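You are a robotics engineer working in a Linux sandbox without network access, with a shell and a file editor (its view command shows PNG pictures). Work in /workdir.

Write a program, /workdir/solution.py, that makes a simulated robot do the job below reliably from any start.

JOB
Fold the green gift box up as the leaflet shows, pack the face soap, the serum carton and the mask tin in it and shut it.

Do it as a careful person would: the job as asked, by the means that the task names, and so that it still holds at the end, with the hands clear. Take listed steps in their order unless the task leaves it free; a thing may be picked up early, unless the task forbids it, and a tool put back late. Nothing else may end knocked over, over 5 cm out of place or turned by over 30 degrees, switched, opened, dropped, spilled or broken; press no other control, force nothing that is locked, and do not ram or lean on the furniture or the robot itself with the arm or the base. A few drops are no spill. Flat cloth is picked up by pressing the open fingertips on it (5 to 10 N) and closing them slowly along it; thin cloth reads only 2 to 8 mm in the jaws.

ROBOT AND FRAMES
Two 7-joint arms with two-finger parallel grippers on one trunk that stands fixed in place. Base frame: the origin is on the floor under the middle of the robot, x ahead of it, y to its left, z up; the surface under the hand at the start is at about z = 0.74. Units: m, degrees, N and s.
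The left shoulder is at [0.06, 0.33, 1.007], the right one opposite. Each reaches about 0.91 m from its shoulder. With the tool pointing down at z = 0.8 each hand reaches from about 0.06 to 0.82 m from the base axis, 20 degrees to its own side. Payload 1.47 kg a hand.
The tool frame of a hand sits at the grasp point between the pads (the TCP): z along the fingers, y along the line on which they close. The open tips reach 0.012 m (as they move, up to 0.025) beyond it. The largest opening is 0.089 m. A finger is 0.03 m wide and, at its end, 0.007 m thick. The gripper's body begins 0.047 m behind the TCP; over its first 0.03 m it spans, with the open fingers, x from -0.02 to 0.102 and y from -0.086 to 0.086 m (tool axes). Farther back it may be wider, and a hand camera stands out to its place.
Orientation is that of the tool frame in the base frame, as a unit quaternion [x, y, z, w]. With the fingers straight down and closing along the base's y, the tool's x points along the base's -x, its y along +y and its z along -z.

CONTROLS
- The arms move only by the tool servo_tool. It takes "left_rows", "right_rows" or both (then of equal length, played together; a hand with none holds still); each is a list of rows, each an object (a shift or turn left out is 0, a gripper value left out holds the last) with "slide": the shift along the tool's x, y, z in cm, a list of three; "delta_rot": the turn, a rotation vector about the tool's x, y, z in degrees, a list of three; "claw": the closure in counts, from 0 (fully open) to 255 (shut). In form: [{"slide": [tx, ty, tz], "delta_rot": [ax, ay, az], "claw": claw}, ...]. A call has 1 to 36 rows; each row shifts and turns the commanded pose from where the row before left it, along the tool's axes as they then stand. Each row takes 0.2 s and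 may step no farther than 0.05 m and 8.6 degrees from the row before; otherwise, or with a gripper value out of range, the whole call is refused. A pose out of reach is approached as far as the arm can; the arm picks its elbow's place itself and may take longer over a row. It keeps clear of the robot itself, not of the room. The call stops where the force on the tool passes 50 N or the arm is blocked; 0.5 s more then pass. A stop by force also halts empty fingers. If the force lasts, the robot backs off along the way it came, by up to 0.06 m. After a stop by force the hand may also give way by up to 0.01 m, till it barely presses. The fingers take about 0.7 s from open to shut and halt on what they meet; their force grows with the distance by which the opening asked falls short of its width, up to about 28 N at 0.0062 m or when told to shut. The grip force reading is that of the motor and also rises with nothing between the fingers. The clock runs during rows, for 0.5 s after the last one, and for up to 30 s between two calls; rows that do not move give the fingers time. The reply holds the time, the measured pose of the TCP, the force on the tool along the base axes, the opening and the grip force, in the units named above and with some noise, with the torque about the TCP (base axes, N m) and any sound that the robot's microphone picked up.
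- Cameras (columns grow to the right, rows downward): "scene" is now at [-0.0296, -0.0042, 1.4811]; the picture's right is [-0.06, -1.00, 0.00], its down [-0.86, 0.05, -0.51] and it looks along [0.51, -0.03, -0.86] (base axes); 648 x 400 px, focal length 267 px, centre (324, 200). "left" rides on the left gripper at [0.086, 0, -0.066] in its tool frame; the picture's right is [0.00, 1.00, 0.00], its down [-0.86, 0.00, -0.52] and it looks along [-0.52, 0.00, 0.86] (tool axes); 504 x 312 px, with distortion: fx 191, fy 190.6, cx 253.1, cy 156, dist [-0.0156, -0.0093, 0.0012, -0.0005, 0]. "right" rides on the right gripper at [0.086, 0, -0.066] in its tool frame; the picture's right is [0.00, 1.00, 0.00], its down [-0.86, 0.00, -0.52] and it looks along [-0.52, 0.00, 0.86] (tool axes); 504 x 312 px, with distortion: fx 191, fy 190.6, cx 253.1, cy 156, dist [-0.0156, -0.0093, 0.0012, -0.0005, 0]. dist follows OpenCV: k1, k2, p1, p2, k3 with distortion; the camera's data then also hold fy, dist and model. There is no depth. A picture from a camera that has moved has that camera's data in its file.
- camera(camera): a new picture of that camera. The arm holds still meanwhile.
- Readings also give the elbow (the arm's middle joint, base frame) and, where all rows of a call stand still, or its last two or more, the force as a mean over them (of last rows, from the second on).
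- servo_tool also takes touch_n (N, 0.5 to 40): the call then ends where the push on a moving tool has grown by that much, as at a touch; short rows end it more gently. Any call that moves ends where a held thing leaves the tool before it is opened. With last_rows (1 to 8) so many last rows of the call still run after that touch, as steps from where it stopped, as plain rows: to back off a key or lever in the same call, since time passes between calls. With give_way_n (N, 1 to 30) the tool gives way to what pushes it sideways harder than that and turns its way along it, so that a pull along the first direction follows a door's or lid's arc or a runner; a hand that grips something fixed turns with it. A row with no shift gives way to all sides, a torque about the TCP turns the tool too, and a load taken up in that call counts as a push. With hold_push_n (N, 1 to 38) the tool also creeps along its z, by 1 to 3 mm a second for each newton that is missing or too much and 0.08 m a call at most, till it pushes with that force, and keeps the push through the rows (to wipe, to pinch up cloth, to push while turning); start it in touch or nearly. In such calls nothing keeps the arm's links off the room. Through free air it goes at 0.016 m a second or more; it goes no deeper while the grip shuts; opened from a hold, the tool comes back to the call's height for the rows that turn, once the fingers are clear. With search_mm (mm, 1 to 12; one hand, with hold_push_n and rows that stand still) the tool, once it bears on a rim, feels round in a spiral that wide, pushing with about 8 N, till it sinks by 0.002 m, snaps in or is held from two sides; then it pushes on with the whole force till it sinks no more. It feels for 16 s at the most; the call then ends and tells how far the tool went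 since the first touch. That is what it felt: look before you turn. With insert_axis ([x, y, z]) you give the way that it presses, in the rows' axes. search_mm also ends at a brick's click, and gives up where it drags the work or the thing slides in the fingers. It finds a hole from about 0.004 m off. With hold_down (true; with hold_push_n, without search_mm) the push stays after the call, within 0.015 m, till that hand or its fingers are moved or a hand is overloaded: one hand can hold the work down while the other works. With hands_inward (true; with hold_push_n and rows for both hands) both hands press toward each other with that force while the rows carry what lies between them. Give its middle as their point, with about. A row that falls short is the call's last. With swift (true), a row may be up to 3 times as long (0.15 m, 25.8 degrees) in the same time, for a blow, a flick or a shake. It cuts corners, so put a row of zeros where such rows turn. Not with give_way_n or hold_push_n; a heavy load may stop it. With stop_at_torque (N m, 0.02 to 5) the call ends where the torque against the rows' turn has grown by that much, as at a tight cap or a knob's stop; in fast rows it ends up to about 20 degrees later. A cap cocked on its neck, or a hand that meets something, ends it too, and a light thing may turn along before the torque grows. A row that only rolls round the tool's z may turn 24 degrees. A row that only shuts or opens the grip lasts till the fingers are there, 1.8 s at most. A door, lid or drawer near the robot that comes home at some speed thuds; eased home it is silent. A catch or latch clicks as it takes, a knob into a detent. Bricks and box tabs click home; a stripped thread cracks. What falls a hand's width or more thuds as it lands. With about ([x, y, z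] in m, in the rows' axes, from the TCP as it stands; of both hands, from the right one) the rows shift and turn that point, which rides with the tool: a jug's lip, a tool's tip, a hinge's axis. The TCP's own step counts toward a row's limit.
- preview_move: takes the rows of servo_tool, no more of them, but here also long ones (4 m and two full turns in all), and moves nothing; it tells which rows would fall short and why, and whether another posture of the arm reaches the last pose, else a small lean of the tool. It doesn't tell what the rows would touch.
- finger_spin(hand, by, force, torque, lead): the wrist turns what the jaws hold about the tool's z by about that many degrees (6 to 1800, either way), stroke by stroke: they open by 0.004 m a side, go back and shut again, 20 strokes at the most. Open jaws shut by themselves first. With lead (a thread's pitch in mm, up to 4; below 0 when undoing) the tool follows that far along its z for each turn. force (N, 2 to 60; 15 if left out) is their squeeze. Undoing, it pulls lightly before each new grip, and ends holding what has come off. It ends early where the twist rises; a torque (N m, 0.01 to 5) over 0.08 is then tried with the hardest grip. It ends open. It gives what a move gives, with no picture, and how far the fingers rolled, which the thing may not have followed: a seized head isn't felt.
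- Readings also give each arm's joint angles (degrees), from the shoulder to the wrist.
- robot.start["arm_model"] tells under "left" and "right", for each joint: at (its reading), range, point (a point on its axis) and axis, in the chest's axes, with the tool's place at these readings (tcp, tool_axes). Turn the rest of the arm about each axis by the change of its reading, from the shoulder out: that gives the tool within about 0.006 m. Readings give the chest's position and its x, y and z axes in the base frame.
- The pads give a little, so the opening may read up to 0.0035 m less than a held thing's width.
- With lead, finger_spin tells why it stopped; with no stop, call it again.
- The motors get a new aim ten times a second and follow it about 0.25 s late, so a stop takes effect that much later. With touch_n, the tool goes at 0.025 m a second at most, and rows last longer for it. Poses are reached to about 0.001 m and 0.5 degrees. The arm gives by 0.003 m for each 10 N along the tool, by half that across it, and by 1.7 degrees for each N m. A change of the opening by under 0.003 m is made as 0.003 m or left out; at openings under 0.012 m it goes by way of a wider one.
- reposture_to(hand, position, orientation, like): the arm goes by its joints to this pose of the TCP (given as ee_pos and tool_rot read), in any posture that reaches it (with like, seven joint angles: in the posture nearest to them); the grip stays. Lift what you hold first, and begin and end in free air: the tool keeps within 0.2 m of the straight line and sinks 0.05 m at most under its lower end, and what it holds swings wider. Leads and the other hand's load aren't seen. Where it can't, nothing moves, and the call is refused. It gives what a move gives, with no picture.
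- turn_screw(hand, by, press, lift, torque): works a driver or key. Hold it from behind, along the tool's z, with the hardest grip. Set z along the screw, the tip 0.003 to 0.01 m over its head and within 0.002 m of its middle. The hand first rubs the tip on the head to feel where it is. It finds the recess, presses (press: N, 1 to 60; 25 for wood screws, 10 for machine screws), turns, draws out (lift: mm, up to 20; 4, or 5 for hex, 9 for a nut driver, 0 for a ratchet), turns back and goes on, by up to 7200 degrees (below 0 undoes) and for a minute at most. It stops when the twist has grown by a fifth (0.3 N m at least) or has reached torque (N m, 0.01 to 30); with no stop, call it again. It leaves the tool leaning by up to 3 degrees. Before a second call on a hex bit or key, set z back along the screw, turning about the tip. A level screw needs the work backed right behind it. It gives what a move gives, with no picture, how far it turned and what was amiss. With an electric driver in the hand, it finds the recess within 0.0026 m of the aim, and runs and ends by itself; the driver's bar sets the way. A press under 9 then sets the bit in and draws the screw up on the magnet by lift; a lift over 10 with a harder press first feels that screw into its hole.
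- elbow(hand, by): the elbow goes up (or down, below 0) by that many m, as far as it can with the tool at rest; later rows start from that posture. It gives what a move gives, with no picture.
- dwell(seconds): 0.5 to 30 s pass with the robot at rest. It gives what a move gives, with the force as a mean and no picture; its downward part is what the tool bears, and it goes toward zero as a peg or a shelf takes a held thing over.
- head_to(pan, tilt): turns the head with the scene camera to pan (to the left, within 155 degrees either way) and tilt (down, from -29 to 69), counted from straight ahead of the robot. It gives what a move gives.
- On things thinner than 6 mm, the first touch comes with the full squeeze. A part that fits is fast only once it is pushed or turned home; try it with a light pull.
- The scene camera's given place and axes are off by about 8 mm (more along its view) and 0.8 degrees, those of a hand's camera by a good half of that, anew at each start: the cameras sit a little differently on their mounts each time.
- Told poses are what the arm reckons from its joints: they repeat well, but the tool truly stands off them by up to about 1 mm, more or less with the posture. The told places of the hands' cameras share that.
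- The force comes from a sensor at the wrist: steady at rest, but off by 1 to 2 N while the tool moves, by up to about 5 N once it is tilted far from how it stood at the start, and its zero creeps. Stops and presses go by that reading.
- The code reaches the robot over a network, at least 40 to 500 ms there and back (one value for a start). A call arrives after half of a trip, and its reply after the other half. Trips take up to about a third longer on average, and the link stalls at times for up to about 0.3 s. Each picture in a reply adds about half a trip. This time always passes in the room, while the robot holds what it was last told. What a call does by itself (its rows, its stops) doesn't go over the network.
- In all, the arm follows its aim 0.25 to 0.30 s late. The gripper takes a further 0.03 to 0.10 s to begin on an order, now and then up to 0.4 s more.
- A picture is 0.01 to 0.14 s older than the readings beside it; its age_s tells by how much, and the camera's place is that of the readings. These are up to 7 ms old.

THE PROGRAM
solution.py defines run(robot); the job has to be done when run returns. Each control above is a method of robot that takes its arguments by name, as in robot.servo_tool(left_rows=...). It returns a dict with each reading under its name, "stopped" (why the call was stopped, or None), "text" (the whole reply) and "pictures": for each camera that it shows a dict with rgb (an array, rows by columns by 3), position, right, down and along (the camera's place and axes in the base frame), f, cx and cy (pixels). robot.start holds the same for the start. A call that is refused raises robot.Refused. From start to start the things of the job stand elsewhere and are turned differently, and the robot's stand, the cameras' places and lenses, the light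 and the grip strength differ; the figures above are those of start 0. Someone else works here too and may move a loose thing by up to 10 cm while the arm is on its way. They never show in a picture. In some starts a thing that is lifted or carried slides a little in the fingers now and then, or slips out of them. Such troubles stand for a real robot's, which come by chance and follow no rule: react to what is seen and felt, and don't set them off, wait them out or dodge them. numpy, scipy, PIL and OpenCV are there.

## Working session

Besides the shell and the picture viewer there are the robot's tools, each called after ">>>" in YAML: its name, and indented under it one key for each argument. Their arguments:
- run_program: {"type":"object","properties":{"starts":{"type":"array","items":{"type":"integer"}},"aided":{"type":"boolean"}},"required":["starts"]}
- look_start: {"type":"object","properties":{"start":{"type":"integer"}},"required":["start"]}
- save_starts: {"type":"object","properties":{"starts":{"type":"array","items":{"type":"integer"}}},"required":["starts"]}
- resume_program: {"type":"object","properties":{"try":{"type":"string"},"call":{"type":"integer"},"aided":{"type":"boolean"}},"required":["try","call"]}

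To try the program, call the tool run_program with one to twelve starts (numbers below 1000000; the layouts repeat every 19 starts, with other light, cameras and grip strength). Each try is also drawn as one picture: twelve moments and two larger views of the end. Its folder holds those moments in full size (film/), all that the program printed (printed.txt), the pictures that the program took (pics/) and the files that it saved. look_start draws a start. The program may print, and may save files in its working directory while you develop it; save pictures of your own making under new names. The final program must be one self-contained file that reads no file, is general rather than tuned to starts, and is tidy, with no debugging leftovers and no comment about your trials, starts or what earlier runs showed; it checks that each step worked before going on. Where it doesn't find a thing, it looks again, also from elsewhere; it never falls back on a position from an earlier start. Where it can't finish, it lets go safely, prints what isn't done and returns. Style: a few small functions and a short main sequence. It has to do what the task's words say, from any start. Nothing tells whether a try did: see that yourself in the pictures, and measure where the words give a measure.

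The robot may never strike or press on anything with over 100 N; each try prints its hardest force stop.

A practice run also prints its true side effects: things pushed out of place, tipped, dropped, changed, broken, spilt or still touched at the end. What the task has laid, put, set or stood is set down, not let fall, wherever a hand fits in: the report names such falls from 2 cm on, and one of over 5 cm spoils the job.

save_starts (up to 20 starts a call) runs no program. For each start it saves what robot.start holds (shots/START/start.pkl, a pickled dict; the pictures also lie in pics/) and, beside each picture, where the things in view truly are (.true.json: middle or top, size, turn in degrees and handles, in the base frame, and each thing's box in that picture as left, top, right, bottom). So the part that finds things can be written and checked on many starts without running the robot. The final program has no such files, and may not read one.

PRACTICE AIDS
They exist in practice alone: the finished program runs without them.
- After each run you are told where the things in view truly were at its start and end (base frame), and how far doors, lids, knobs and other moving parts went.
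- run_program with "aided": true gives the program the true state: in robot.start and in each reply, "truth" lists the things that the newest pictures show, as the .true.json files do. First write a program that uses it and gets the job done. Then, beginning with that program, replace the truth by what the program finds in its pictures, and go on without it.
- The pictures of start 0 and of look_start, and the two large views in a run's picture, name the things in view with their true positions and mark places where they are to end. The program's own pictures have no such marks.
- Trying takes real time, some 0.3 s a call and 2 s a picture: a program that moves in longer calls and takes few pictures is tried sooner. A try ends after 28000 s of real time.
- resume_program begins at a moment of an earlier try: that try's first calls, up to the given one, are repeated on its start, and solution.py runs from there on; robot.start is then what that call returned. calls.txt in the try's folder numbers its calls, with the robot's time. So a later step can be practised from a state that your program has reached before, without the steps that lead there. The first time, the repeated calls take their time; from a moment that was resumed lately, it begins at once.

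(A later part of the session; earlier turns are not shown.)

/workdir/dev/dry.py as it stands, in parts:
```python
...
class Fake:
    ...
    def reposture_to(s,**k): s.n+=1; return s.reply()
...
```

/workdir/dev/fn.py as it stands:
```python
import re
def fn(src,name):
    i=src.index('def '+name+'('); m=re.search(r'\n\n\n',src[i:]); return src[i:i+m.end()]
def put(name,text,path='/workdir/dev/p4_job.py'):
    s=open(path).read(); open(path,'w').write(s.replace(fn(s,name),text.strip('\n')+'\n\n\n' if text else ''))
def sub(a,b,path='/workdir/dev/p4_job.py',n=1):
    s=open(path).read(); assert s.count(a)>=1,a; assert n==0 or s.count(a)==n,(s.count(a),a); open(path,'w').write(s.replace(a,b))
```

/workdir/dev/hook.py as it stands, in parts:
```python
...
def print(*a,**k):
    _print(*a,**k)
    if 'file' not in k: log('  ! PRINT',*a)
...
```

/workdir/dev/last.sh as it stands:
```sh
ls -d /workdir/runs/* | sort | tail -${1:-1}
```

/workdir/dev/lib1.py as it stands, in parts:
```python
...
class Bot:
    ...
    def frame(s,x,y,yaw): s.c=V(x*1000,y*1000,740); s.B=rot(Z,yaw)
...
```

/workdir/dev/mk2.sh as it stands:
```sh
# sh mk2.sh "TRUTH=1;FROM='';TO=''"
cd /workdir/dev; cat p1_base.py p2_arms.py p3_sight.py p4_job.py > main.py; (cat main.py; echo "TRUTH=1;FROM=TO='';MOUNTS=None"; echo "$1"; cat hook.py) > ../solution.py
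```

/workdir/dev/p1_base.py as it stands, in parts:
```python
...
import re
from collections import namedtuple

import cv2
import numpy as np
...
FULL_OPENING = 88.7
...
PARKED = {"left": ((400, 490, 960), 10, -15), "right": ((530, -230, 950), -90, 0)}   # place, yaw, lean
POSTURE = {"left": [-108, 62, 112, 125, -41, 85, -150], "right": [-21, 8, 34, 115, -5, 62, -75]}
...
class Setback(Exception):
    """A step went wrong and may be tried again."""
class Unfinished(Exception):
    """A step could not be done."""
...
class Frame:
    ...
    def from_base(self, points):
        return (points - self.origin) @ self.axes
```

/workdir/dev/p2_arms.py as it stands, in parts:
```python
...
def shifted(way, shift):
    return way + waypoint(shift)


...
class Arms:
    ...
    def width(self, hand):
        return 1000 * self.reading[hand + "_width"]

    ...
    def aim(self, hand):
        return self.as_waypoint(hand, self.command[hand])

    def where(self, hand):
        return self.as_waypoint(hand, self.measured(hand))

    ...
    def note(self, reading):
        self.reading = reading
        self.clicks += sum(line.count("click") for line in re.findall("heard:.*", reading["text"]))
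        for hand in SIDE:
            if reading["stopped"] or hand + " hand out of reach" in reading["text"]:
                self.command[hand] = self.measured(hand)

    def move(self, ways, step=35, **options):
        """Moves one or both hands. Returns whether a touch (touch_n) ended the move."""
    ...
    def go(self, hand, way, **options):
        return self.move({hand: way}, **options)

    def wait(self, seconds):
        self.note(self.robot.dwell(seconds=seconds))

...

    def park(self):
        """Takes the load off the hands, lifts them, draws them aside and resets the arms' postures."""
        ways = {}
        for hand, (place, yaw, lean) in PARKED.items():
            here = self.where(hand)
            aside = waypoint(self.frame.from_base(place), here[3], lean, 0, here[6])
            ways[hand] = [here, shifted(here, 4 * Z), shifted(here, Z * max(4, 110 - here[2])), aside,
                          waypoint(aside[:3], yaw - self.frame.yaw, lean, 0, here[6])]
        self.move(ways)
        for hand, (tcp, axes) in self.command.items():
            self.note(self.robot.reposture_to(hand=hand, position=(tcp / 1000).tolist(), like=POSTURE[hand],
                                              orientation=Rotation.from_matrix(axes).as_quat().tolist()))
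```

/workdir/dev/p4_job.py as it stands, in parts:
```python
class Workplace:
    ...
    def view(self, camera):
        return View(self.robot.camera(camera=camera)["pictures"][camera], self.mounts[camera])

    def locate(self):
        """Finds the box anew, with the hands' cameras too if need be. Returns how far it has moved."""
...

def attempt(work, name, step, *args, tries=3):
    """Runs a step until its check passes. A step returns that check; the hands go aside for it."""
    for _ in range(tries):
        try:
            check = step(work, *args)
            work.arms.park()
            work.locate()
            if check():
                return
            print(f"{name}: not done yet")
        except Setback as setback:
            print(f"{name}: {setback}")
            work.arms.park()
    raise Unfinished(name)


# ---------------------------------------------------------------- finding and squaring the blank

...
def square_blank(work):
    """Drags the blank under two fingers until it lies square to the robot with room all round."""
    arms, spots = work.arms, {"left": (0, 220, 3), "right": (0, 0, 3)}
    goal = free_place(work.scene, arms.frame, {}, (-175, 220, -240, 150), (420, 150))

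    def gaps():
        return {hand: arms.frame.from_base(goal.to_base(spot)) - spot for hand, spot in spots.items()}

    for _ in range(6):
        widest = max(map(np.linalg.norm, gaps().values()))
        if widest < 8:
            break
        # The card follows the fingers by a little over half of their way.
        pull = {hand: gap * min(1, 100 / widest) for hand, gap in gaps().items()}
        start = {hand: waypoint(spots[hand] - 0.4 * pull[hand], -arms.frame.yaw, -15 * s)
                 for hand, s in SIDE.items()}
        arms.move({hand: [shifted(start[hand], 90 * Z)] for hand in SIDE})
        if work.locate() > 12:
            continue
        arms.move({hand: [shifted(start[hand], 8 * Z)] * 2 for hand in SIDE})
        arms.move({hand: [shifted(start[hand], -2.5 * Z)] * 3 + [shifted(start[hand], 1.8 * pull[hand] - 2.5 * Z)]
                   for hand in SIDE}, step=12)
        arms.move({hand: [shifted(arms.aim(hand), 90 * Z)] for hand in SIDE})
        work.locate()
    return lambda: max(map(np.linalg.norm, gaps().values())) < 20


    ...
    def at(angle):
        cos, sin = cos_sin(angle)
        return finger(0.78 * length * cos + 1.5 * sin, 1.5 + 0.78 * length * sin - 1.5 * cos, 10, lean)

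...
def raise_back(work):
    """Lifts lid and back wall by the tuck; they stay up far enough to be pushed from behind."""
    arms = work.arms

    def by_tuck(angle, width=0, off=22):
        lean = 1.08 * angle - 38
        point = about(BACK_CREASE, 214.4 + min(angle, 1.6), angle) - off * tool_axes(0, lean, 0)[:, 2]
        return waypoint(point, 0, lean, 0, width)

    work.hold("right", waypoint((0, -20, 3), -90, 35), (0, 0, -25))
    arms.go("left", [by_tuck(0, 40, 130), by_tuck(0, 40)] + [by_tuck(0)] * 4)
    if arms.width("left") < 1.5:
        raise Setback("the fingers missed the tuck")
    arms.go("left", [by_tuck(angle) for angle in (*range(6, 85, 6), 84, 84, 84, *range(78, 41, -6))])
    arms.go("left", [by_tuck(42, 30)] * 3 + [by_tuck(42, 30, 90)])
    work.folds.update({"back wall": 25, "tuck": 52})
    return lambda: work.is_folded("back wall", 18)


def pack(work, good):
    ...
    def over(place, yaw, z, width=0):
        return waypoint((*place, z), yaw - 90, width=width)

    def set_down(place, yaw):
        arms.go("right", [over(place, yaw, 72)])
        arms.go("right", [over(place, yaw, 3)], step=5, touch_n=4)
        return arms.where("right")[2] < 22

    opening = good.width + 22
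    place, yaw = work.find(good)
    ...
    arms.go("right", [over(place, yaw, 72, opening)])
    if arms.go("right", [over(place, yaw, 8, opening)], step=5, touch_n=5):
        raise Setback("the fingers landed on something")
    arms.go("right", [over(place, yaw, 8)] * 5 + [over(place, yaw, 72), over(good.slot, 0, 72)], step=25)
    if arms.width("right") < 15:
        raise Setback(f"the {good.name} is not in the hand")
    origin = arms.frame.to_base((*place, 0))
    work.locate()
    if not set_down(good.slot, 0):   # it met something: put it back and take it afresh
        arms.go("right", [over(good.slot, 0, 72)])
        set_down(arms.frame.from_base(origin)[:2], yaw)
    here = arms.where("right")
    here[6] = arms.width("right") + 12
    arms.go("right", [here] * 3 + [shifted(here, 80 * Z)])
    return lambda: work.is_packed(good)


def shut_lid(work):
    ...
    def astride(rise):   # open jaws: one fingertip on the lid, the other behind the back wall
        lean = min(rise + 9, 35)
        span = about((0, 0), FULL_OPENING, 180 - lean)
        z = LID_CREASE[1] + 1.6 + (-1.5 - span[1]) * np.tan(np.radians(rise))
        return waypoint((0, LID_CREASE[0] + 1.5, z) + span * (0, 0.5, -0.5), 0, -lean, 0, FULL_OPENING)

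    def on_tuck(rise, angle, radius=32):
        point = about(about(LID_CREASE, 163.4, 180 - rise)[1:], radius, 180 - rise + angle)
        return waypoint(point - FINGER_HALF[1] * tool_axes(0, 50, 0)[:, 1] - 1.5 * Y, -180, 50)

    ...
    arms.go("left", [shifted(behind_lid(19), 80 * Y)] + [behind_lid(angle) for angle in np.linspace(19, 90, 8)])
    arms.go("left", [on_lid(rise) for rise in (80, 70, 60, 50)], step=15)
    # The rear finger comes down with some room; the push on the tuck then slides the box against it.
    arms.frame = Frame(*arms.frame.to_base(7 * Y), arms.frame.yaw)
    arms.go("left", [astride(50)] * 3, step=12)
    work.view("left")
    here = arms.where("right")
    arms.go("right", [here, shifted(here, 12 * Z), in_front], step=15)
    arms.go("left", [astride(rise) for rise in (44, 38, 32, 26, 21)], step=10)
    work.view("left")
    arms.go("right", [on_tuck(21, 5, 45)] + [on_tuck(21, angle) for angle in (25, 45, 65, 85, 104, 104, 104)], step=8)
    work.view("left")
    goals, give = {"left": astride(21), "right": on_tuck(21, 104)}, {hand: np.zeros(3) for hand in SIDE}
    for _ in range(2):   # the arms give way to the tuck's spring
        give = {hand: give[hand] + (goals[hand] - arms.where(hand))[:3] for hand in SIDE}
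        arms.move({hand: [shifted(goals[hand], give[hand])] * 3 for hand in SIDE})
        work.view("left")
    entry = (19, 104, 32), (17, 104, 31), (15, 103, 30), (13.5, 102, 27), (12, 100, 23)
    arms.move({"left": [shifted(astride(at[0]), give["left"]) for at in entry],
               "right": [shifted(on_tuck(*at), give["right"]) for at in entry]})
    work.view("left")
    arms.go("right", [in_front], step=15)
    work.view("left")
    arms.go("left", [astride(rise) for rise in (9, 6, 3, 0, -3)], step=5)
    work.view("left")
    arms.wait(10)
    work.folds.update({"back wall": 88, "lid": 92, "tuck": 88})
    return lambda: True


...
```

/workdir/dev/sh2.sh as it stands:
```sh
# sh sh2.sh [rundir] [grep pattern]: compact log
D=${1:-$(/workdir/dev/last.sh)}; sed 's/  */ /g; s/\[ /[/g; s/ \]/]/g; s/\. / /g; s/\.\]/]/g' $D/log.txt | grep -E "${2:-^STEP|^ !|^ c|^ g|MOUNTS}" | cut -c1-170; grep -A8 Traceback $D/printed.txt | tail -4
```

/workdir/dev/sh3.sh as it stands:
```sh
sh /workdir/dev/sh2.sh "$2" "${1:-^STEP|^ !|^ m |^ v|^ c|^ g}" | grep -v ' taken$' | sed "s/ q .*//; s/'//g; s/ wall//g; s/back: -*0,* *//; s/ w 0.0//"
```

>>> resume_program:
  try: "054_start0"
  call: 336
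  aided: true

```text
start 0: the program ran to its end; ended at 782 s after 34 calls; force stops 0; side effects: none; picture: runs/055_start0/film.png
truly, at the start (base frame, m): green gift box middle [0.404, 0.169, 0.741], turned 0.0 degrees; face soap middle [0.313, -0.203, 0.754], turned -78.0 degrees; green gift box inside top [0.404, 0.171, 0.743], turned 0.0 degrees; serum carton middle [0.398, -0.194, 0.755], turned -89.0 degrees; mask tin middle [0.482, -0.184, 0.754], turned -84.0 degrees; gift box leaflet middle [0.73, 0.128, 0.873], turned -95.0 degrees; green gift box right side middle [0.526, 0.168, 0.741], turned to 0.0 degrees (shut 90.0, open 0.0); green gift box right back ear middle [0.527, 0.28, 0.741], turned to 0.0 degrees (shut 90.0, open 0.0); green gift box right front ear middle [0.525, 0.056, 0.741], turned to -0.0 degrees (shut 90.0, open 0.0); green gift box back wall middle [0.405, 0.281, 0.741], turned to -0.0 degrees (shut 90.0, open 0.0); white goods tray middle [0.398, -0.194, 0.745], turned -84.0 degrees; green gift box right lid wing middle [0.518, 0.391, 0.741], turned to 0.0 degrees (shut 90.0, open 0.0); green gift box front wall middle [0.403, 0.057, 0.741], turned to -0.0 degrees (shut 90.0, open 0.0); green gift box lid middle [0.406, 0.388, 0.741], turned to 0.0 degrees (shut 90.0, open 0.0); green gift box wall top middle [0.403, 0.028, 0.741], turned to -0.0 degrees (shut 90.0, open 0.0); towel middle [0.622, -0.438, 0.761], its own corners [[0.533, -0.406, 0.743], [0.656, -0.481, 0.743], [0.767, -0.458, 0.743], [0.54, -0.37, 0.743]], 26% lying open
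truly, at the end (base frame, m): white goods tray middle [0.398, -0.194, 0.745], turned -84.0 degrees; green gift box wall top middle [0.405, -0.059, 0.792], turned to 90.7 degrees (shut 90.0, open 0.0); green gift box front wall middle [0.405, -0.063, 0.767], turned to 89.4 degrees (shut 90.0, open 0.0); green gift box inner wall middle [0.405, -0.055, 0.767], turned to 88.5 degrees (shut 90.0, open 0.0); green gift box lid flap middle [0.404, -0.051, 0.765], turned to 85.2 degrees (shut 90.0, open 0.0); towel middle [0.622, -0.438, 0.761], its own corners [[0.533, -0.406, 0.743], [0.656, -0.481, 0.743], [0.767, -0.458, 0.743], [0.54, -0.37, 0.743]], 26% lying open; green gift box left front ear middle [0.337, -0.06, 0.767], turned to 89.6 degrees (shut 90.0, open 0.0); green gift box right side middle [0.5, 0.026, 0.767], turned to 89.9 degrees (shut 90.0, open 0.0); green gift box lid middle [0.403, 0.031, 0.789], turned to 94.5 degrees (shut 90.0, open 0.0); green gift box left lid wing middle [0.312, 0.027, 0.769], turned to 94.0 degrees (shut 90.0, open 0.0); green gift box left side middle [0.307, 0.022, 0.767], turned to 90.0 degrees (shut 90.0, open 0.0); green gift box back wall middle [0.401, 0.112, 0.767], turned to 87.7 degrees (shut 90.0, open 0.0); gift box leaflet middle [0.73, 0.128, 0.873], turned -95.0 degrees; green gift box left back ear middle [0.334, 0.106, 0.767], turned to 89.5 degrees (shut 90.0, open 0.0)
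truly, parts that move: green gift box right side turns from 90 (shut) to 0 (open) degrees: 0 at the start, 0 to 90 on the way, 89.9 at the end; green gift box right back ear turns from 90 (shut) to 0 (open) degrees: 0 at the start, 0 to 90 on the way, 89.5 at the end; green gift box right front ear turns from 90 (shut) to 0 (open) degrees: -0 at the start, -0 to -0 on the way, -0 at the end; green gift box back wall turns from 90 (shut) to 0 (open) degrees: -0 at the start, -0 to 90.5 on the way, 87.7 at the end; green gift box right lid wing turns from 90 (shut) to 0 (open) degrees: 0 at the start, 0 to 93.7 on the way, 93.3 at the end; green gift box front wall turns from 90 (shut) to 0 (open) degrees: -0 at the start, -0 to 89.5 on the way, 89.4 at the end; green gift box lid turns from 90 (shut) to 0 (open) degrees: 0 at the start, -0.7 to 94.5 on the way, 94.5 at the end; green gift box wall top turns from 90 (shut) to 0 (open) degrees: -0 at the start, -0 to 90.8 on the way, 90.7 at the end
```

```bash
cd /workdir; sh dev/sh3.sh
```

```text
 c 2 true [404 22 0.6] err [-0.2 -1.7 0.7] {tuck: 52, top: 91, front: 89, inner: 88, near front ear: 90, far side: 90, far wing: 94, near wi
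STEP shutting the lid 2
 m 3 R [-0.5 -75.1 101.7] e [-0.4 -0.1 1.7] F [0.9 1.1 -1.9]
 c 4 true [404 22 0.6] err [-0.2 -1.6 0.7] {near side: 90, near back ear: 89, far back ear: 88, back: 24}
 m 5 R [-0.4 -75.5 101.8] e [-0.3 -0.6 1.8] F [0.9 1.2 -2.1]
 m 6 R [-0.5 -75.2 62.1] e [-0.4 -0.3 1.2] F [0.9 1.2 -2.1]
 m 7 R [-0.6 -75.6 57] e [-0.5 0.5 4.7] F [-1.6 1.1 5.7]
 m 8 R [-0.7 -75.7 56.7] e [1.1 0.9 5.5] F [1.2 2.3 7.2]
 c 9 true [404 22 0.6] err [-0.3 -1.6 0.7] 
 m 10 L [-0.1 348.5 150] e [-0 -0.2 -0] F [-0.1 0.1 -0.6]
 m 11 L [1.1 90.5 189.1] e [1.2 0.1 0.8] F [0.3 0.3 0]
 m 12 L [0.8 8.6 151.3] e [0.8 0.1 1.1] F [-0.7 1.5 0]
 m 13 L [-0.2 51.4 113.8] e [-0.2 -0.4 0.5] F [0.6 0.8 0.1] w 88.4
 v 14 [404 22 0.6] {lid: 38, back: 90, tuck: 52}
 m 15 R [0.1 -155.6 90.9] e [0.1 -0.7 0.8] F [1.1 1.2 -2.2]
 m 16 L [0.5 49.7 61.5] e [0.6 0.1 0.7] F [-0.9 1.1 1.1] w 88.7
 v 17 [404 21 0.6] {back: 90, lid: 65, tuck: 52}
 m 18 R [0.2 -75.4 77.4] e [0.2 -0.9 2] F [1 -1.8 -1.1]
 v 19 [404 25 1.1] {tuck: 96, lid: 73, back: 85}
 m 20 L [0.3 49.6 61] e [0.8 0.2 0.8] F [0.2 3.8 1] w 88.7
 m 20 R [0.3 -74.4 75.5] e [0.4 -0.8 2.1] F [2.1 -1.7 -1]
 v 21 [404 25 1.1] {tuck: 99, lid: 74, back: 86}
 m 22 L [0.3 49.5 61] e [1.1 0 1.2] F [-0.2 3.6 1.2] w 88.7
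 m 22 R [0.2 -74.5 75.4] e [0.6 -0.8 2.2] F [1.9 -1.7 -1]
 v 23 [404 25 1.1] {tuck: 99, lid: 74, back: 86}
 m 24 L [-0.4 46.2 56.8] e [0.4 -0.1 2.2] F [-1.3 3.7 2.5] w 89.2
 m 24 R [-0.8 -78.7 58.6] e [-0.3 -0.7 1.2] F [1.2 -1.6 -3.4]
 v 25 [403 25 1.1] {tuck: 98, lid: 78, back: 88}
 m 26 R [-0.3 -155 91.4] e [-0.3 -0 1.4] F [0.9 1.3 -2.3]
 v 27 [403 24 1.1] {lid: 79, back: 87, tuck: 93}
 m 28 L [0.3 43.6 45.4] e [0.3 -0.3 0.5] F [-1.1 0.4 0.9] w 88.7
 v 29 [403 24 1.1] {lid: 94, back: 88}
 m 31 L [5.8 462.7 219] e [-0.5 0.2 -1] F [0 0 -0.1] w 88.4
 m 31 R [121.5 -260.7 210.6] e [0.7 -0.6 0.6] F [0.5 1 -0.5]
 m 32 L [6.1 462.4 220] e [-0.3 -0.2 0] F [-0.4 0.1 -0.1] w 88.4
 m 33 R [121.3 -259.7 210.5] e [0.4 0.3 0.5] F [0.5 1 -0.6]
 c 34 true [403 24 1.1] err [-0.1 -1 -0.1] {tuck: 85, lid: 94, back: 88}
```

View /workdir/runs/055_start0/film.png

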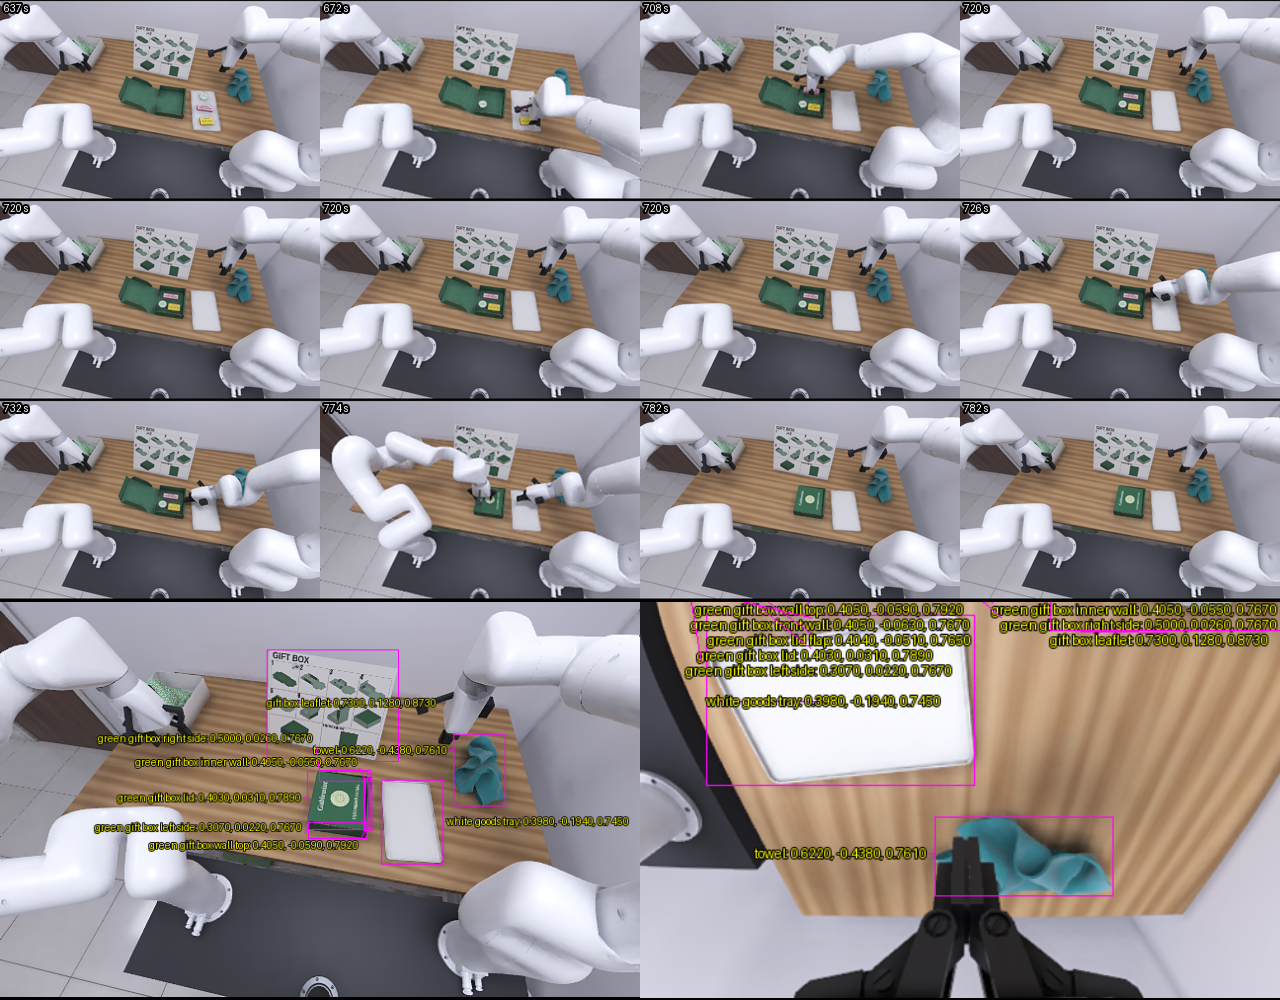

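```bash
cd /workdir/dev; python3 - <<'EOF'
from fn import *
s=open('p4_job.py').read()
i=s.index('    arms.go("right", [on_tuck(21, 5, 45)]'); j=s.index('    arms.wait(10)')
s=s[:i]+'''    arms.go("right", [on_tuck(21, 5, 45)] + [on_tuck(21, angle) for angle in (25, 45, 65, 85, 108, 108)], step=8)
    work.view("left")
    entry = (19, 108, 32), (17, 108, 31), (15, 107, 30), (13.5, 106, 27), (12, 104, 23)
    arms.move({"left": [astride(at[0]) for at in entry], "right": [on_tuck(*at) for at in entry]})
    arms.go("right", [in_front], step=15)
    work.view("left")
    if arms.go("left", [astride(rise) for rise in (9, 6, 3, 0, -1.5)], step=2, touch_n=9):
        raise Setback("the tuck has not gone in")
'''+s[j:]
s=s.replace('''step=12)
    work.view("left")
    here''','''step=12)
    here''').replace('''26, 21)], step=10)
    work.view("left")''','''26, 21)], step=10)''')
open('p4_job.py','w').write(s)
put('attempt','''
def attempt(work, name, step, *args, tries=3):
    """Runs a step until its check passes. A step returns that check; the hands go aside for it."""
    for _ in range(tries):
        try:
            check = step(work, *args)
            work.arms.park()
            work.locate()
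            if check():
                return
            print(f"{name}: not done yet")
        except (Setback, work.robot.Refused) as setback:
            print(f"{name}: {setback}")
            with suppress(Setback, work.robot.Refused):
                work.arms.park()
    raise Unfinished(name)
''')
sub('from collections import namedtuple\n','from collections import namedtuple\nfrom contextlib import suppress\n','p1_base.py')
sub('''    def set_down(place, yaw):
        arms.go("right", [over(place, yaw, 72)])
        arms.go("right", [over(place, yaw, 3)], step=5, touch_n=4)
        return arms.where("right")[2] < 22

''','')
s=open('p4_job.py').read()
i=s.index('    if not set_down(good.slot'); j=s.index('    return lambda: work.is_packed')
s=s[:i]+'''    arms.go("right", [over(good.slot, 0, 72)])
    if arms.lower("right") > 22:   # it met something: put it back and take it afresh
        arms.go("right", [over(good.slot, 0, 72), over(arms.frame.from_base(origin)[:2], yaw, 72)])
        arms.lower("right")
    arms.release("right")
'''+s[j:]
open('p4_job.py','w').write(s)
sub('''    def park(self):
        """Takes the load off the hands, lifts them, draws them aside and resets the arms' postures."""
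        ways = {}
        for hand, (place, yaw, lean) in PARKED.items():
''','''    def lower(self, hand):
        """Goes down until what the hand holds is borne. Returns the fingertips' height."""
        here = self.aim(hand)
        self.go(hand, [shifted(here, Z * min(0, 3 - here[2]))], step=5, touch_n=4)
        return self.where(hand)[2]

    def release(self, hand):
        here = self.where(hand)
        here[6] = min(self.width(hand) + 12, FULL_OPENING)
        self.go(hand, [here] * 3)

    def park(self):
        """Frees the hands, lifts them, draws them aside and resets the arms' postures."""
        ways = {}
        for hand, (place, yaw, lean) in PARKED.items():
            if self.width(hand) > self.opening[hand] + 2:
                self.lower(hand)
                self.release(hand)
''','p2_arms.py')
sub('''            self.note(self.robot.reposture_to(hand=hand, position=(tcp / 1000).tolist(), like=POSTURE[hand],
                                              orientation=Rotation.from_matrix(axes).as_quat().tolist()))
''','''            with suppress(self.robot.Refused):
                self.note(self.robot.reposture_to(hand=hand, position=(tcp / 1000).tolist(), like=POSTURE[hand],
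                                                  orientation=Rotation.from_matrix(axes).as_quat().tolist()))
''','p2_arms.py')
sub('''[by_tuck(angle) for angle in (*range(6, 85, 6), 84, 84, 84, *range(78, 41, -6))])
''','''[by_tuck(angle) for angle in range(6, 85, 6)])
    arms.wait(2)
    arms.go("left", [by_tuck(angle) for angle in range(78, 41, -6)])
''')
EOF
sh mk2.sh "TRUTH=0;WATCH=('lid','tuck','back wall')"
```

```text
(no output)
```

>>> run_program:
  starts: [2,10,14]
  aided: true

```text
start 2: the program ran to its end; ended at 860 s after 438 calls; force stops 0; side effects: none; picture: runs/056_start2/film.png
truly, at the start (base frame, m): green gift box middle [0.565, 0.212, 0.741], turned 6.0 degrees; face soap middle [0.457, -0.143, 0.754], turned -96.0 degrees; green gift box inside top [0.565, 0.214, 0.743], turned 6.0 degrees; serum carton middle [0.54, -0.16, 0.755], turned -107.0 degrees; mask tin middle [0.623, -0.178, 0.754], turned -102.0 degrees; green gift box left side middle [0.444, 0.199, 0.741], turned to 0.0 degrees (shut 90.0, open 0.0); green gift box left back ear middle [0.431, 0.31, 0.741], turned to 0.0 degrees (shut 90.0, open 0.0); green gift box left front ear middle [0.457, 0.087, 0.741], turned to -0.0 degrees (shut 90.0, open 0.0); white goods tray middle [0.54, -0.16, 0.745], turned -102.0 degrees; green gift box back wall middle [0.553, 0.324, 0.741], turned to -0.0 degrees (shut 90.0, open 0.0); green gift box front wall middle [0.578, 0.101, 0.741], turned to -0.0 degrees (shut 90.0, open 0.0); green gift box wall top middle [0.581, 0.072, 0.741], turned to -0.0 degrees (shut 90.0, open 0.0); green gift box left lid wing middle [0.429, 0.421, 0.741], turned to 0.0 degrees (shut 90.0, open 0.0); green gift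 box inner wall middle [0.584, 0.044, 0.741], turned to -0.0 degrees (shut 90.0, open 0.0); green gift box lid middle [0.541, 0.43, 0.741], turned to 0.0 degrees (shut 90.0, open 0.0); green gift box right side middle [0.687, 0.226, 0.741], turned to 0.0 degrees (shut 90.0, open 0.0)
truly, at the end (base frame, m): white goods tray middle [0.54, -0.16, 0.745], turned -102.0 degrees; green gift box wall top middle [0.522, -0.036, 0.793], turned to 76.7 degrees (shut 90.0, open 0.0); green gift box inner wall middle [0.522, -0.032, 0.769], turned to 102.3 degrees (shut 90.0, open 0.0); green gift box lid middle [0.522, 0.055, 0.79], turned to 93.8 degrees (shut 90.0, open 0.0); green gift box right side middle [0.618, 0.048, 0.767], turned to 90.1 degrees (shut 90.0, open 0.0); towel middle [0.772, -0.388, 0.761], its own corners [[0.683, -0.356, 0.743], [0.806, -0.431, 0.743], [0.916, -0.408, 0.743], [0.69, -0.32, 0.743]], 26% lying open; green gift box left lid wing middle [0.431, 0.051, 0.771], turned to 93.9 degrees (shut 90.0, open 0.0); green gift box left side middle [0.425, 0.047, 0.767], turned to 90.1 degrees (shut 90.0, open 0.0); green gift box left back ear middle [0.454, 0.131, 0.767], turned to 89.5 degrees (shut 90.0, open 0.0); green gift box back wall middle [0.521, 0.135, 0.767], turned to 87.6 degrees (shut 90.0, open 0.0)
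truly, parts that move: green gift box left side turns from 90 (shut) to 0 (open) degrees: 0 at the start, 0 to 159.8 on the way, 90.1 at the end; green gift box left back ear turns from 90 (shut) to 0 (open) degrees: 0 at the start, -74.8 to 158.7 on the way, 89.5 at the end; green gift box left front ear turns from 90 (shut) to 0 (open) degrees: -0 at the start, -69.1 to 159.4 on the way, 89.6 at the end; green gift box back wall turns from 90 (shut) to 0 (open) degrees: -0 at the start, -1.5 to 90.5 on the way, 87.6 at the end; green gift box front wall turns from 90 (shut) to 0 (open) degrees: -0 at the start, -0 to 90.7 on the way, 89.6 at the end; green gift box wall top turns from 90 (shut) to 0 (open) degrees: -0 at the start, -0 to 80.8 on the way, 76.7 at the end; green gift box left lid wing turns from 90 (shut) to 0 (open) degrees: 0 at the start, 0 to 160.7 on the way, 93.9 at the end; green gift box inner wall turns from 90 (shut) to 0 (open) degrees: -0 at the start, -0 to 133.9 on the way, 102.3 at the end
locking the front wall: not done yet

start 10: the program ran to its end; ended at 209 s after 146 calls; force stops 0; side effects: none; picture: runs/056_start10/film.png
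truly, at the start (base frame, m): green gift box middle [0.45, 0.153, 0.741], turned 33.0 degrees; face soap middle [0.338, -0.244, 0.754], turned -82.0 degrees; green gift box inside top [0.449, 0.154, 0.743], turned 33.0 degrees; serum carton middle [0.423, -0.242, 0.755], turned -93.0 degrees; mask tin middle [0.508, -0.239, 0.754], turned -88.0 degrees; green gift box left side middle [0.348, 0.086, 0.741], turned to 0.0 degrees (shut 90.0, open 0.0); green gift box left front ear middle [0.41, -0.008, 0.741], turned to -0.0 degrees (shut 90.0, open 0.0); green gift box front wall middle [0.512, 0.059, 0.741], turned to -0.0 degrees (shut 90.0, open 0.0); green gift box left back ear middle [0.287, 0.18, 0.741], turned to 0.0 degrees (shut 90.0, open 0.0); white goods tray middle [0.423, -0.242, 0.745], turned -88.0 degrees; green gift box wall top middle [0.527, 0.035, 0.741], turned to -0.0 degrees (shut 90.0, open 0.0); green gift box back wall middle [0.388, 0.247, 0.741], turned to -0.0 degrees (shut 90.0, open 0.0); green gift box inner wall middle [0.543, 0.011, 0.741], turned to -0.0 degrees (shut 90.0, open 0.0); green gift box right side middle [0.552, 0.22, 0.741], turned to 0.0 degrees (shut 90.0, open 0.0); green gift box right front ear middle [0.614, 0.126, 0.741], turned to -0.0 degrees (shut 90.0, open 0.0); green gift box left lid wing middle [0.234, 0.278, 0.741], turned to 0.0 degrees (shut 90.0, open 0.0)
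truly, at the end (base frame, m): green gift box middle [0.45, 0.153, 0.741], turned 33.0 degrees; face soap middle [0.338, -0.244, 0.754], turned -82.0 degrees; green gift box inside top [0.449, 0.154, 0.743], turned 33.0 degrees; serum carton middle [0.423, -0.242, 0.755], turned -93.0 degrees; mask tin middle [0.508, -0.239, 0.754], turned -88.0 degrees; white goods tray middle [0.423, -0.242, 0.745], turned -88.0 degrees; green gift box right lid wing middle [0.422, 0.4, 0.742], turned to 0.0 degrees (shut 90.0, open 0.0); green gift box lid flap middle [0.274, 0.422, 0.741], turned to 0.0 degrees (shut 90.0, open 0.0); green gift box lid middle [0.33, 0.336, 0.742], turned to -0.0 degrees (shut 90.0, open 0.0); green gift box right back ear middle [0.491, 0.313, 0.742], turned to 0.0 degrees (shut 90.0, open 0.0); towel middle [0.672, -0.438, 0.761], its own corners [[0.583, -0.407, 0.743], [0.706, -0.482, 0.743], [0.816, -0.458, 0.743], [0.59, -0.37, 0.743]], 26% lying open; green gift box inner wall middle [0.543, 0.011, 0.742], turned to -0.0 degrees (shut 90.0, open 0.0); green gift box left front ear middle [0.41, -0.008, 0.742], turned to 0.0 degrees (shut 90.0, open 0.0); green gift box back wall middle [0.389, 0.247, 0.742], turned to 0.0 degrees (shut 90.0, open 0.0); green gift box wall top middle [0.528, 0.035, 0.742], turned to -0.0 degrees (shut 90.0, open 0.0); green gift box left lid wing middle [0.235, 0.278, 0.742], turned to -0.0 degrees (shut 90.0, open 0.0)
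truly, parts that move: green gift box left side turns from 90 (shut) to 0 (open) degrees: 0 at the start, 0 to 0 on the way, 0 at the end; green gift box left front ear turns from 90 (shut) to 0 (open) degrees: -0 at the start, -0 to -0 on the way, 0 at the end; green gift box front wall turns from 90 (shut) to 0 (open) degrees: -0 at the start, -0 to -0 on the way, 0 at the end; green gift box left back ear turns from 90 (shut) to 0 (open) degrees: 0 at the start, 0 to 0 on the way, 0 at the end; green gift box wall top turns from 90 (shut) to 0 (open) degrees: -0 at the start, -0 to -0 on the way, -0 at the end; green gift box back wall turns from 90 (shut) to 0 (open) degrees: -0 at the start, -0 to -0 on the way, 0 at the end; green gift box inner wall turns from 90 (shut) to 0 (open) degrees: -0 at the start, -0 to -0 on the way, -0 at the end; green gift box right side turns from 90 (shut) to 0 (open) degrees: 0 at the start, 0 to 0 on the way, 0 at the end
squaring the blank: not done yet
squaring the blank: not done yet
squaring the blank: not done yet
Not done: squaring the blank, and all that follows it.

start 14: the program ran to its end; ended at 224 s after 146 calls; force stops 0; side effects: none; picture: runs/056_start14/film.png
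truly, at the start (base frame, m): green gift box middle [0.45, 0.279, 0.741], turned 15.0 degrees; face soap middle [0.336, -0.047, 0.754], turned -95.0 degrees; green gift box inside top [0.449, 0.28, 0.743], turned 15.0 degrees; serum carton middle [0.42, -0.063, 0.755], turned -106.0 degrees; mask tin middle [0.503, -0.08, 0.754], turned -101.0 degrees; white goods tray middle [0.42, -0.063, 0.745], turned -101.0 degrees; green gift box left side middle [0.332, 0.246, 0.741], turned to 0.0 degrees (shut 90.0, open 0.0); green gift box left back ear middle [0.302, 0.354, 0.741], turned to 0.0 degrees (shut 90.0, open 0.0); green gift box back wall middle [0.42, 0.387, 0.741], turned to -0.0 degrees (shut 90.0, open 0.0); green gift box left front ear middle [0.362, 0.138, 0.741], turned to -0.0 degrees (shut 90.0, open 0.0); green gift box front wall middle [0.479, 0.171, 0.741], turned to -0.0 degrees (shut 90.0, open 0.0); green gift box wall top middle [0.487, 0.143, 0.741], turned to -0.0 degrees (shut 90.0, open 0.0); green gift box inner wall middle [0.495, 0.115, 0.741], turned to -0.0 degrees (shut 90.0, open 0.0); green gift box right side middle [0.567, 0.311, 0.741], turned to 0.0 degrees (shut 90.0, open 0.0); green gift box left lid wing middle [0.282, 0.463, 0.741], turned to 0.0 degrees (shut 90.0, open 0.0); green gift box right back ear middle [0.537, 0.419, 0.741], turned to 0.0 degrees (shut 90.0, open 0.0)
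truly, at the end (base frame, m): green gift box middle [0.443, 0.281, 0.741], turned 6.0 degrees; face soap middle [0.336, -0.047, 0.754], turned -95.0 degrees; green gift box inside top [0.443, 0.282, 0.743], turned 6.0 degrees; serum carton middle [0.42, -0.063, 0.755], turned -106.0 degrees; mask tin middle [0.503, -0.08, 0.754], turned -101.0 degrees; green gift box lid middle [0.419, 0.498, 0.741], turned to -0.0 degrees (shut 90.0, open 0.0); green gift box left lid wing middle [0.308, 0.49, 0.742], turned to 0.1 degrees (shut 90.0, open 0.0); towel middle [0.672, -0.288, 0.761], its own corners [[0.583, -0.257, 0.743], [0.706, -0.332, 0.743], [0.816, -0.308, 0.743], [0.59, -0.22, 0.743]], 26% lying open; green gift box lid flap middle [0.408, 0.6, 0.742], turned to 0.2 degrees (shut 90.0, open 0.0); green gift box back wall middle [0.431, 0.392, 0.741], turned to -0.0 degrees (shut 90.0, open 0.0); green gift box right lid wing middle [0.53, 0.514, 0.742], turned to 0.1 degrees (shut 90.0, open 0.0); green gift box left back ear middle [0.309, 0.378, 0.742], turned to 0.1 degrees (shut 90.0, open 0.0); green gift box right back ear middle [0.552, 0.405, 0.742], turned to 0.1 degrees (shut 90.0, open 0.0); white goods tray middle [0.42, -0.063, 0.745], turned -101.0 degrees; green gift box left side middle [0.321, 0.267, 0.742], turned to 0.0 degrees (shut 90.0, open 0.0); green gift box right side middle [0.564, 0.294, 0.742], turned to 0.1 degrees (shut 90.0, open 0.0)
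truly, parts that move: green gift box left side turns from 90 (shut) to 0 (open) degrees: 0 at the start, 0 to 0 on the way, 0 at the end; green gift box left back ear turns from 90 (shut) to 0 (open) degrees: 0 at the start, 0 to 0.1 on the way, 0.1 at the end; green gift box back wall turns from 90 (shut) to 0 (open) degrees: -0 at the start, -0 to -0 on the way, -0 at the end; green gift box left front ear turns from 90 (shut) to 0 (open) degrees: -0 at the start, -0 to -0 on the way, 0 at the end; green gift box front wall turns from 90 (shut) to 0 (open) degrees: -0 at the start, -0 to -0 on the way, 0 at the end; green gift box wall top turns from 90 (shut) to 0 (open) degrees: -0 at the start, -0 to -0 on the way, 0 at the end; green gift box inner wall turns from 90 (shut) to 0 (open) degrees: -0 at the start, -0 to -0 on the way, 0 at the end; green gift box right side turns from 90 (shut) to 0 (open) degrees: 0 at the start, 0 to 0.1 on the way, 0.1 at the end
squaring the blank: not done yet
squaring the blank: not done yet
squaring the blank: not done yet
Not done: squaring the blank, and all that follows it.
```

```bash
cd /workdir; sh dev/sh3.sh '' runs/056_start10 | head -44; echo; sh dev/sh3.sh '' runs/056_start14 | awk '/STEP squ/,0' | head -24; sh dev/sh2.sh runs/056_start14 MOUNTS; sh dev/sh2.sh runs/056_start10 MOUNTS
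```

```text
STEP finding the blank 0
 ! 2 right hand out of reach, approached as far as the arm can: row 14 (row 14: joint 7 at its end (1 is at the shoulder); short by 0.0 m and 3.0 degrees)
 m 2 L [-22.1 426.9 233.7] e [-2.1 -63.6 13.8] F [0 0 0.2] w 88.8
 ! off 2 left [-2.1 -63.6 13.8]
 m 2 R [109.8 -229.7 209.4] e [0 0 0] F [-0.5 0.3 0.3] w 88.8
 m 3 L [-20.1 490.5 220.8] e [-0.1 0.5 0.8] F [0.5 0.5 0.7] w 88.8
 m 4 R [110 -229.6 209.3] e [0.2 0.1 -0.1] F [-0.2 0.6 0.2] w 88.8
 m 6 L [-0.9 0.3 99.8] e [-0.9 0.2 -0.2] F [0.3 0.5 0.4]
 m 7 L [-1 -0.6 30.2] e [-1 -0.6 0.2] F [0 0.2 0.6]
 m 8 L [0.1 -0.1 3.6] e [0 0 0] F [0.4 0.3 1.3]
 m 9 L [-0.9 -0.2 99.3] e [-0.9 -0.2 -0.7] F [0 0.4 0.2]
 m 10 L [-0.5 120.1 150] e [-0.6 -0 0] F [0.4 0 0.6]
 m 10 R [-0.8 -180 149.3] e [-0.8 0.1 -0.7] F [-0.2 0.5 -0.2]
 m 13 L [-0.2 120 150] e [-0.1 -0.1 0] F [0.3 0.4 0.1]
 m 13 R [0.2 -179.7 149.8] e [0.2 0.3 -0.2] F [-0.7 0.3 0.3]
 m 16 L [-0 120 150.2] e [-0.1 -0 0.2] F [0.2 0.2 0.5]
 m 16 R [0.4 -179.4 149.6] e [0.3 0.6 -0.4] F [-0.5 0.9 0]
 m 19 L [-50.2 349.5 221.5] e [-0.2 -0.6 1.5] F [0.4 -0.1 0.8]
 m 19 R [79.9 -370.1 209.9] e [-0.2 -0.2 -0.1] F [-0.5 0.4 0.2]
 m 20 L [-50.1 349.7 219.9] e [0 -0.3 -0.1] F [0.4 0.3 0.5]
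 m 21 R [80 -369.8 209.9] e [-0.1 0.1 -0.1] F [-0.4 0.2 0.2]
 m 23 L [142.8 310.6 220.5] e [-0.2 -0.5 0.2] F [0.3 0.3 0.3]
 m 23 R [-139.7 -363.3 209.9] e [0.4 0.1 -0.4] F [0.3 0.4 -0.1]
 m 24 L [142.9 311.2 220.4] e [0 0.1 0.1] F [0.4 -0.1 0.3]
 m 25 R [-139.7 -363.5 210] e [0.4 0 -0.3] F [0.2 0.6 0]
 c 26 true [450 153 33.2] err [-0.4 -1.8 -0.2] 
STEP squaring the blank 26
 ! 27 left hand out of reach, approached as far as the arm can: row 7 (row 7: the arm would meet the robots body; short by 0.025 m and 1.0 degrees)
 m 27 L [-19.3 237.1 106.8] e [0 0 0] F [0.4 0 0.3]
 m 27 R [-52.4 -154.6 141.4] e [-62.5 -145.9 48.9] F [-0.1 0.2 -0.1]
 ! off 27 right [-62.5 -145.9 48.9]
 c 28 true [450 153 33.2] err [-0.4 -1.9 -0.2] 
 ! 29 left hand out of reach, approached as far as the arm can: row 1 (row 1: the arm would meet the robots body; short by 0.033 m and 0.0 degrees)
 m 29 L [-18.8 237.3 107.1] e [0 0 0] F [0.3 -0.1 0.5]
 m 29 R [-57.4 -156.1 115] e [-67.6 -147.5 104.5] F [0.2 0.3 -0.2]
 ! off 29 right [-67.6 -147.5 104.5]
 ! 30 left hand out of reach, approached as far as the arm can: row 1 (row 1: the arm would meet the robots body; short by 0.011 m and 0.0 degrees)
 m 30 L [-18.8 237.3 107.1] e [0 0 0] F [0.3 -0.1 0.5]
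 m 30 R [-58.1 -156.7 104.4] e [-22.4 -175.3 104.4] F [0.2 0.6 0]
 ! off 30 right [-22.4 -175.3 104.4]
 m 31 L [-18.7 236.7 197.1] e [0.1 -0.6 0] F [0.5 0 0.3]
 m 31 R [-44.2 -152.2 192.8] e [-8.7 -170.8 102.8] F [0.1 0.7 0.1]
 ! off 31 right [-8.7 -170.8 102.8]
 c 32 true [450 153 33.2] err [-0.5 -1.8 -0.2] 

STEP squaring the blank 26
 m 27 L [-11.9 219.1 93.4] e [-0.1 -0.4 0.3] F [0.2 0.3 -0.3]
 m 27 R [11.7 -3.5 93.7] e [0.2 0.1 0.7] F [-0.4 0 -0.3]
 c 28 true [450 279 15.5] err [0 0 -0.1] 
 m 29 L [-12 219.3 11] e [-0.2 -0.2 -0.1] F [0.2 0.5 -0.2]
 m 29 R [12 -3.7 11.9] e [0.5 -0.1 0.9] F [-0.2 0.1 -0.2]
 m 30 L [40.3 221.5 4.1] e [-0.9 0.1 3.5] F [-5.2 1.3 9.2]
 m 30 R [-38.1 12.3 4.8] e [2 -0.2 4.3] F [2.2 -0.5 5.3]
 m 31 L [41.4 221.4 90.7] e [-0 -0 0.1] F [-0 0.2 -0.3]
 m 31 R [-40.2 12.3 90.5] e [0.2 -0.1 0] F [-0.1 0.1 -0.5]
 c 32 true [447 281 10.4] err [0.9 0.2 -0.4] 
 m 33 L [-4 219.5 93.5] e [0.2 -0.3 0.5] F [-0 0.4 -0.3]
 m 33 R [10.8 -1.1 93] e [-0.2 0.4 0] F [-0.8 0.1 -0.1]
 c 34 true [447 281 10.4] err [1 0.2 -0.4] 
 m 35 L [-4 220 11.4] e [0.2 0.3 0.3] F [0.2 0.2 -0.6]
 m 35 R [10.5 -1.2 11.1] e [-0.4 0.3 0.1] F [-0.3 0.2 -0.3]
 m 36 L [14.8 220.2 3.5] e [0 -0.3 2.9] F [-3.9 0.3 8]
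 m 36 R [-36.9 5.3 4.8] e [1.6 0.1 4.2] F [2.4 0.6 4.3]
 m 37 L [15.2 220.2 91] e [0.3 -0.2 0.5] F [0.3 0.4 -0.4]
 m 37 R [-39.3 4.4 90] e [-0.6 -0.8 -0.5] F [-0.2 0.5 -0.3]
 c 38 true [446 281 8] err [0.9 -0 0.1] 
 m 39 L [-1.2 219.7 93.2] e [0.5 0 0.1] F [0.3 0.4 -0.2]
 m 39 R [10.7 -2 93.8] e [0.1 -0.9 0.7] F [-0.3 0.5 -0.1]
 c 40 true [446 281 8] err [0.9 0.2 0.1] 
MOUNTS {"scene": [10.38, -7.88, -9.56, 0.13, 0.2, -0.02], "left": [3.13, 2.47, 10.25, 0.41, 0.3, -0.27], "right": [3.22, 3.88, -6.19, -0.7, 0.06, 0.53]} z 739.8
MOUNTS {"scene": [0.62, -3.89, -17.53, -0.18, -0.37, -0.17], "left": [7.42, 1.04, -2.42, 0.32, 0.03, 0.11], "right": [-3.51, -1.37, -8.96, -0.17, 0.51, -0.39]} z 739.7
```

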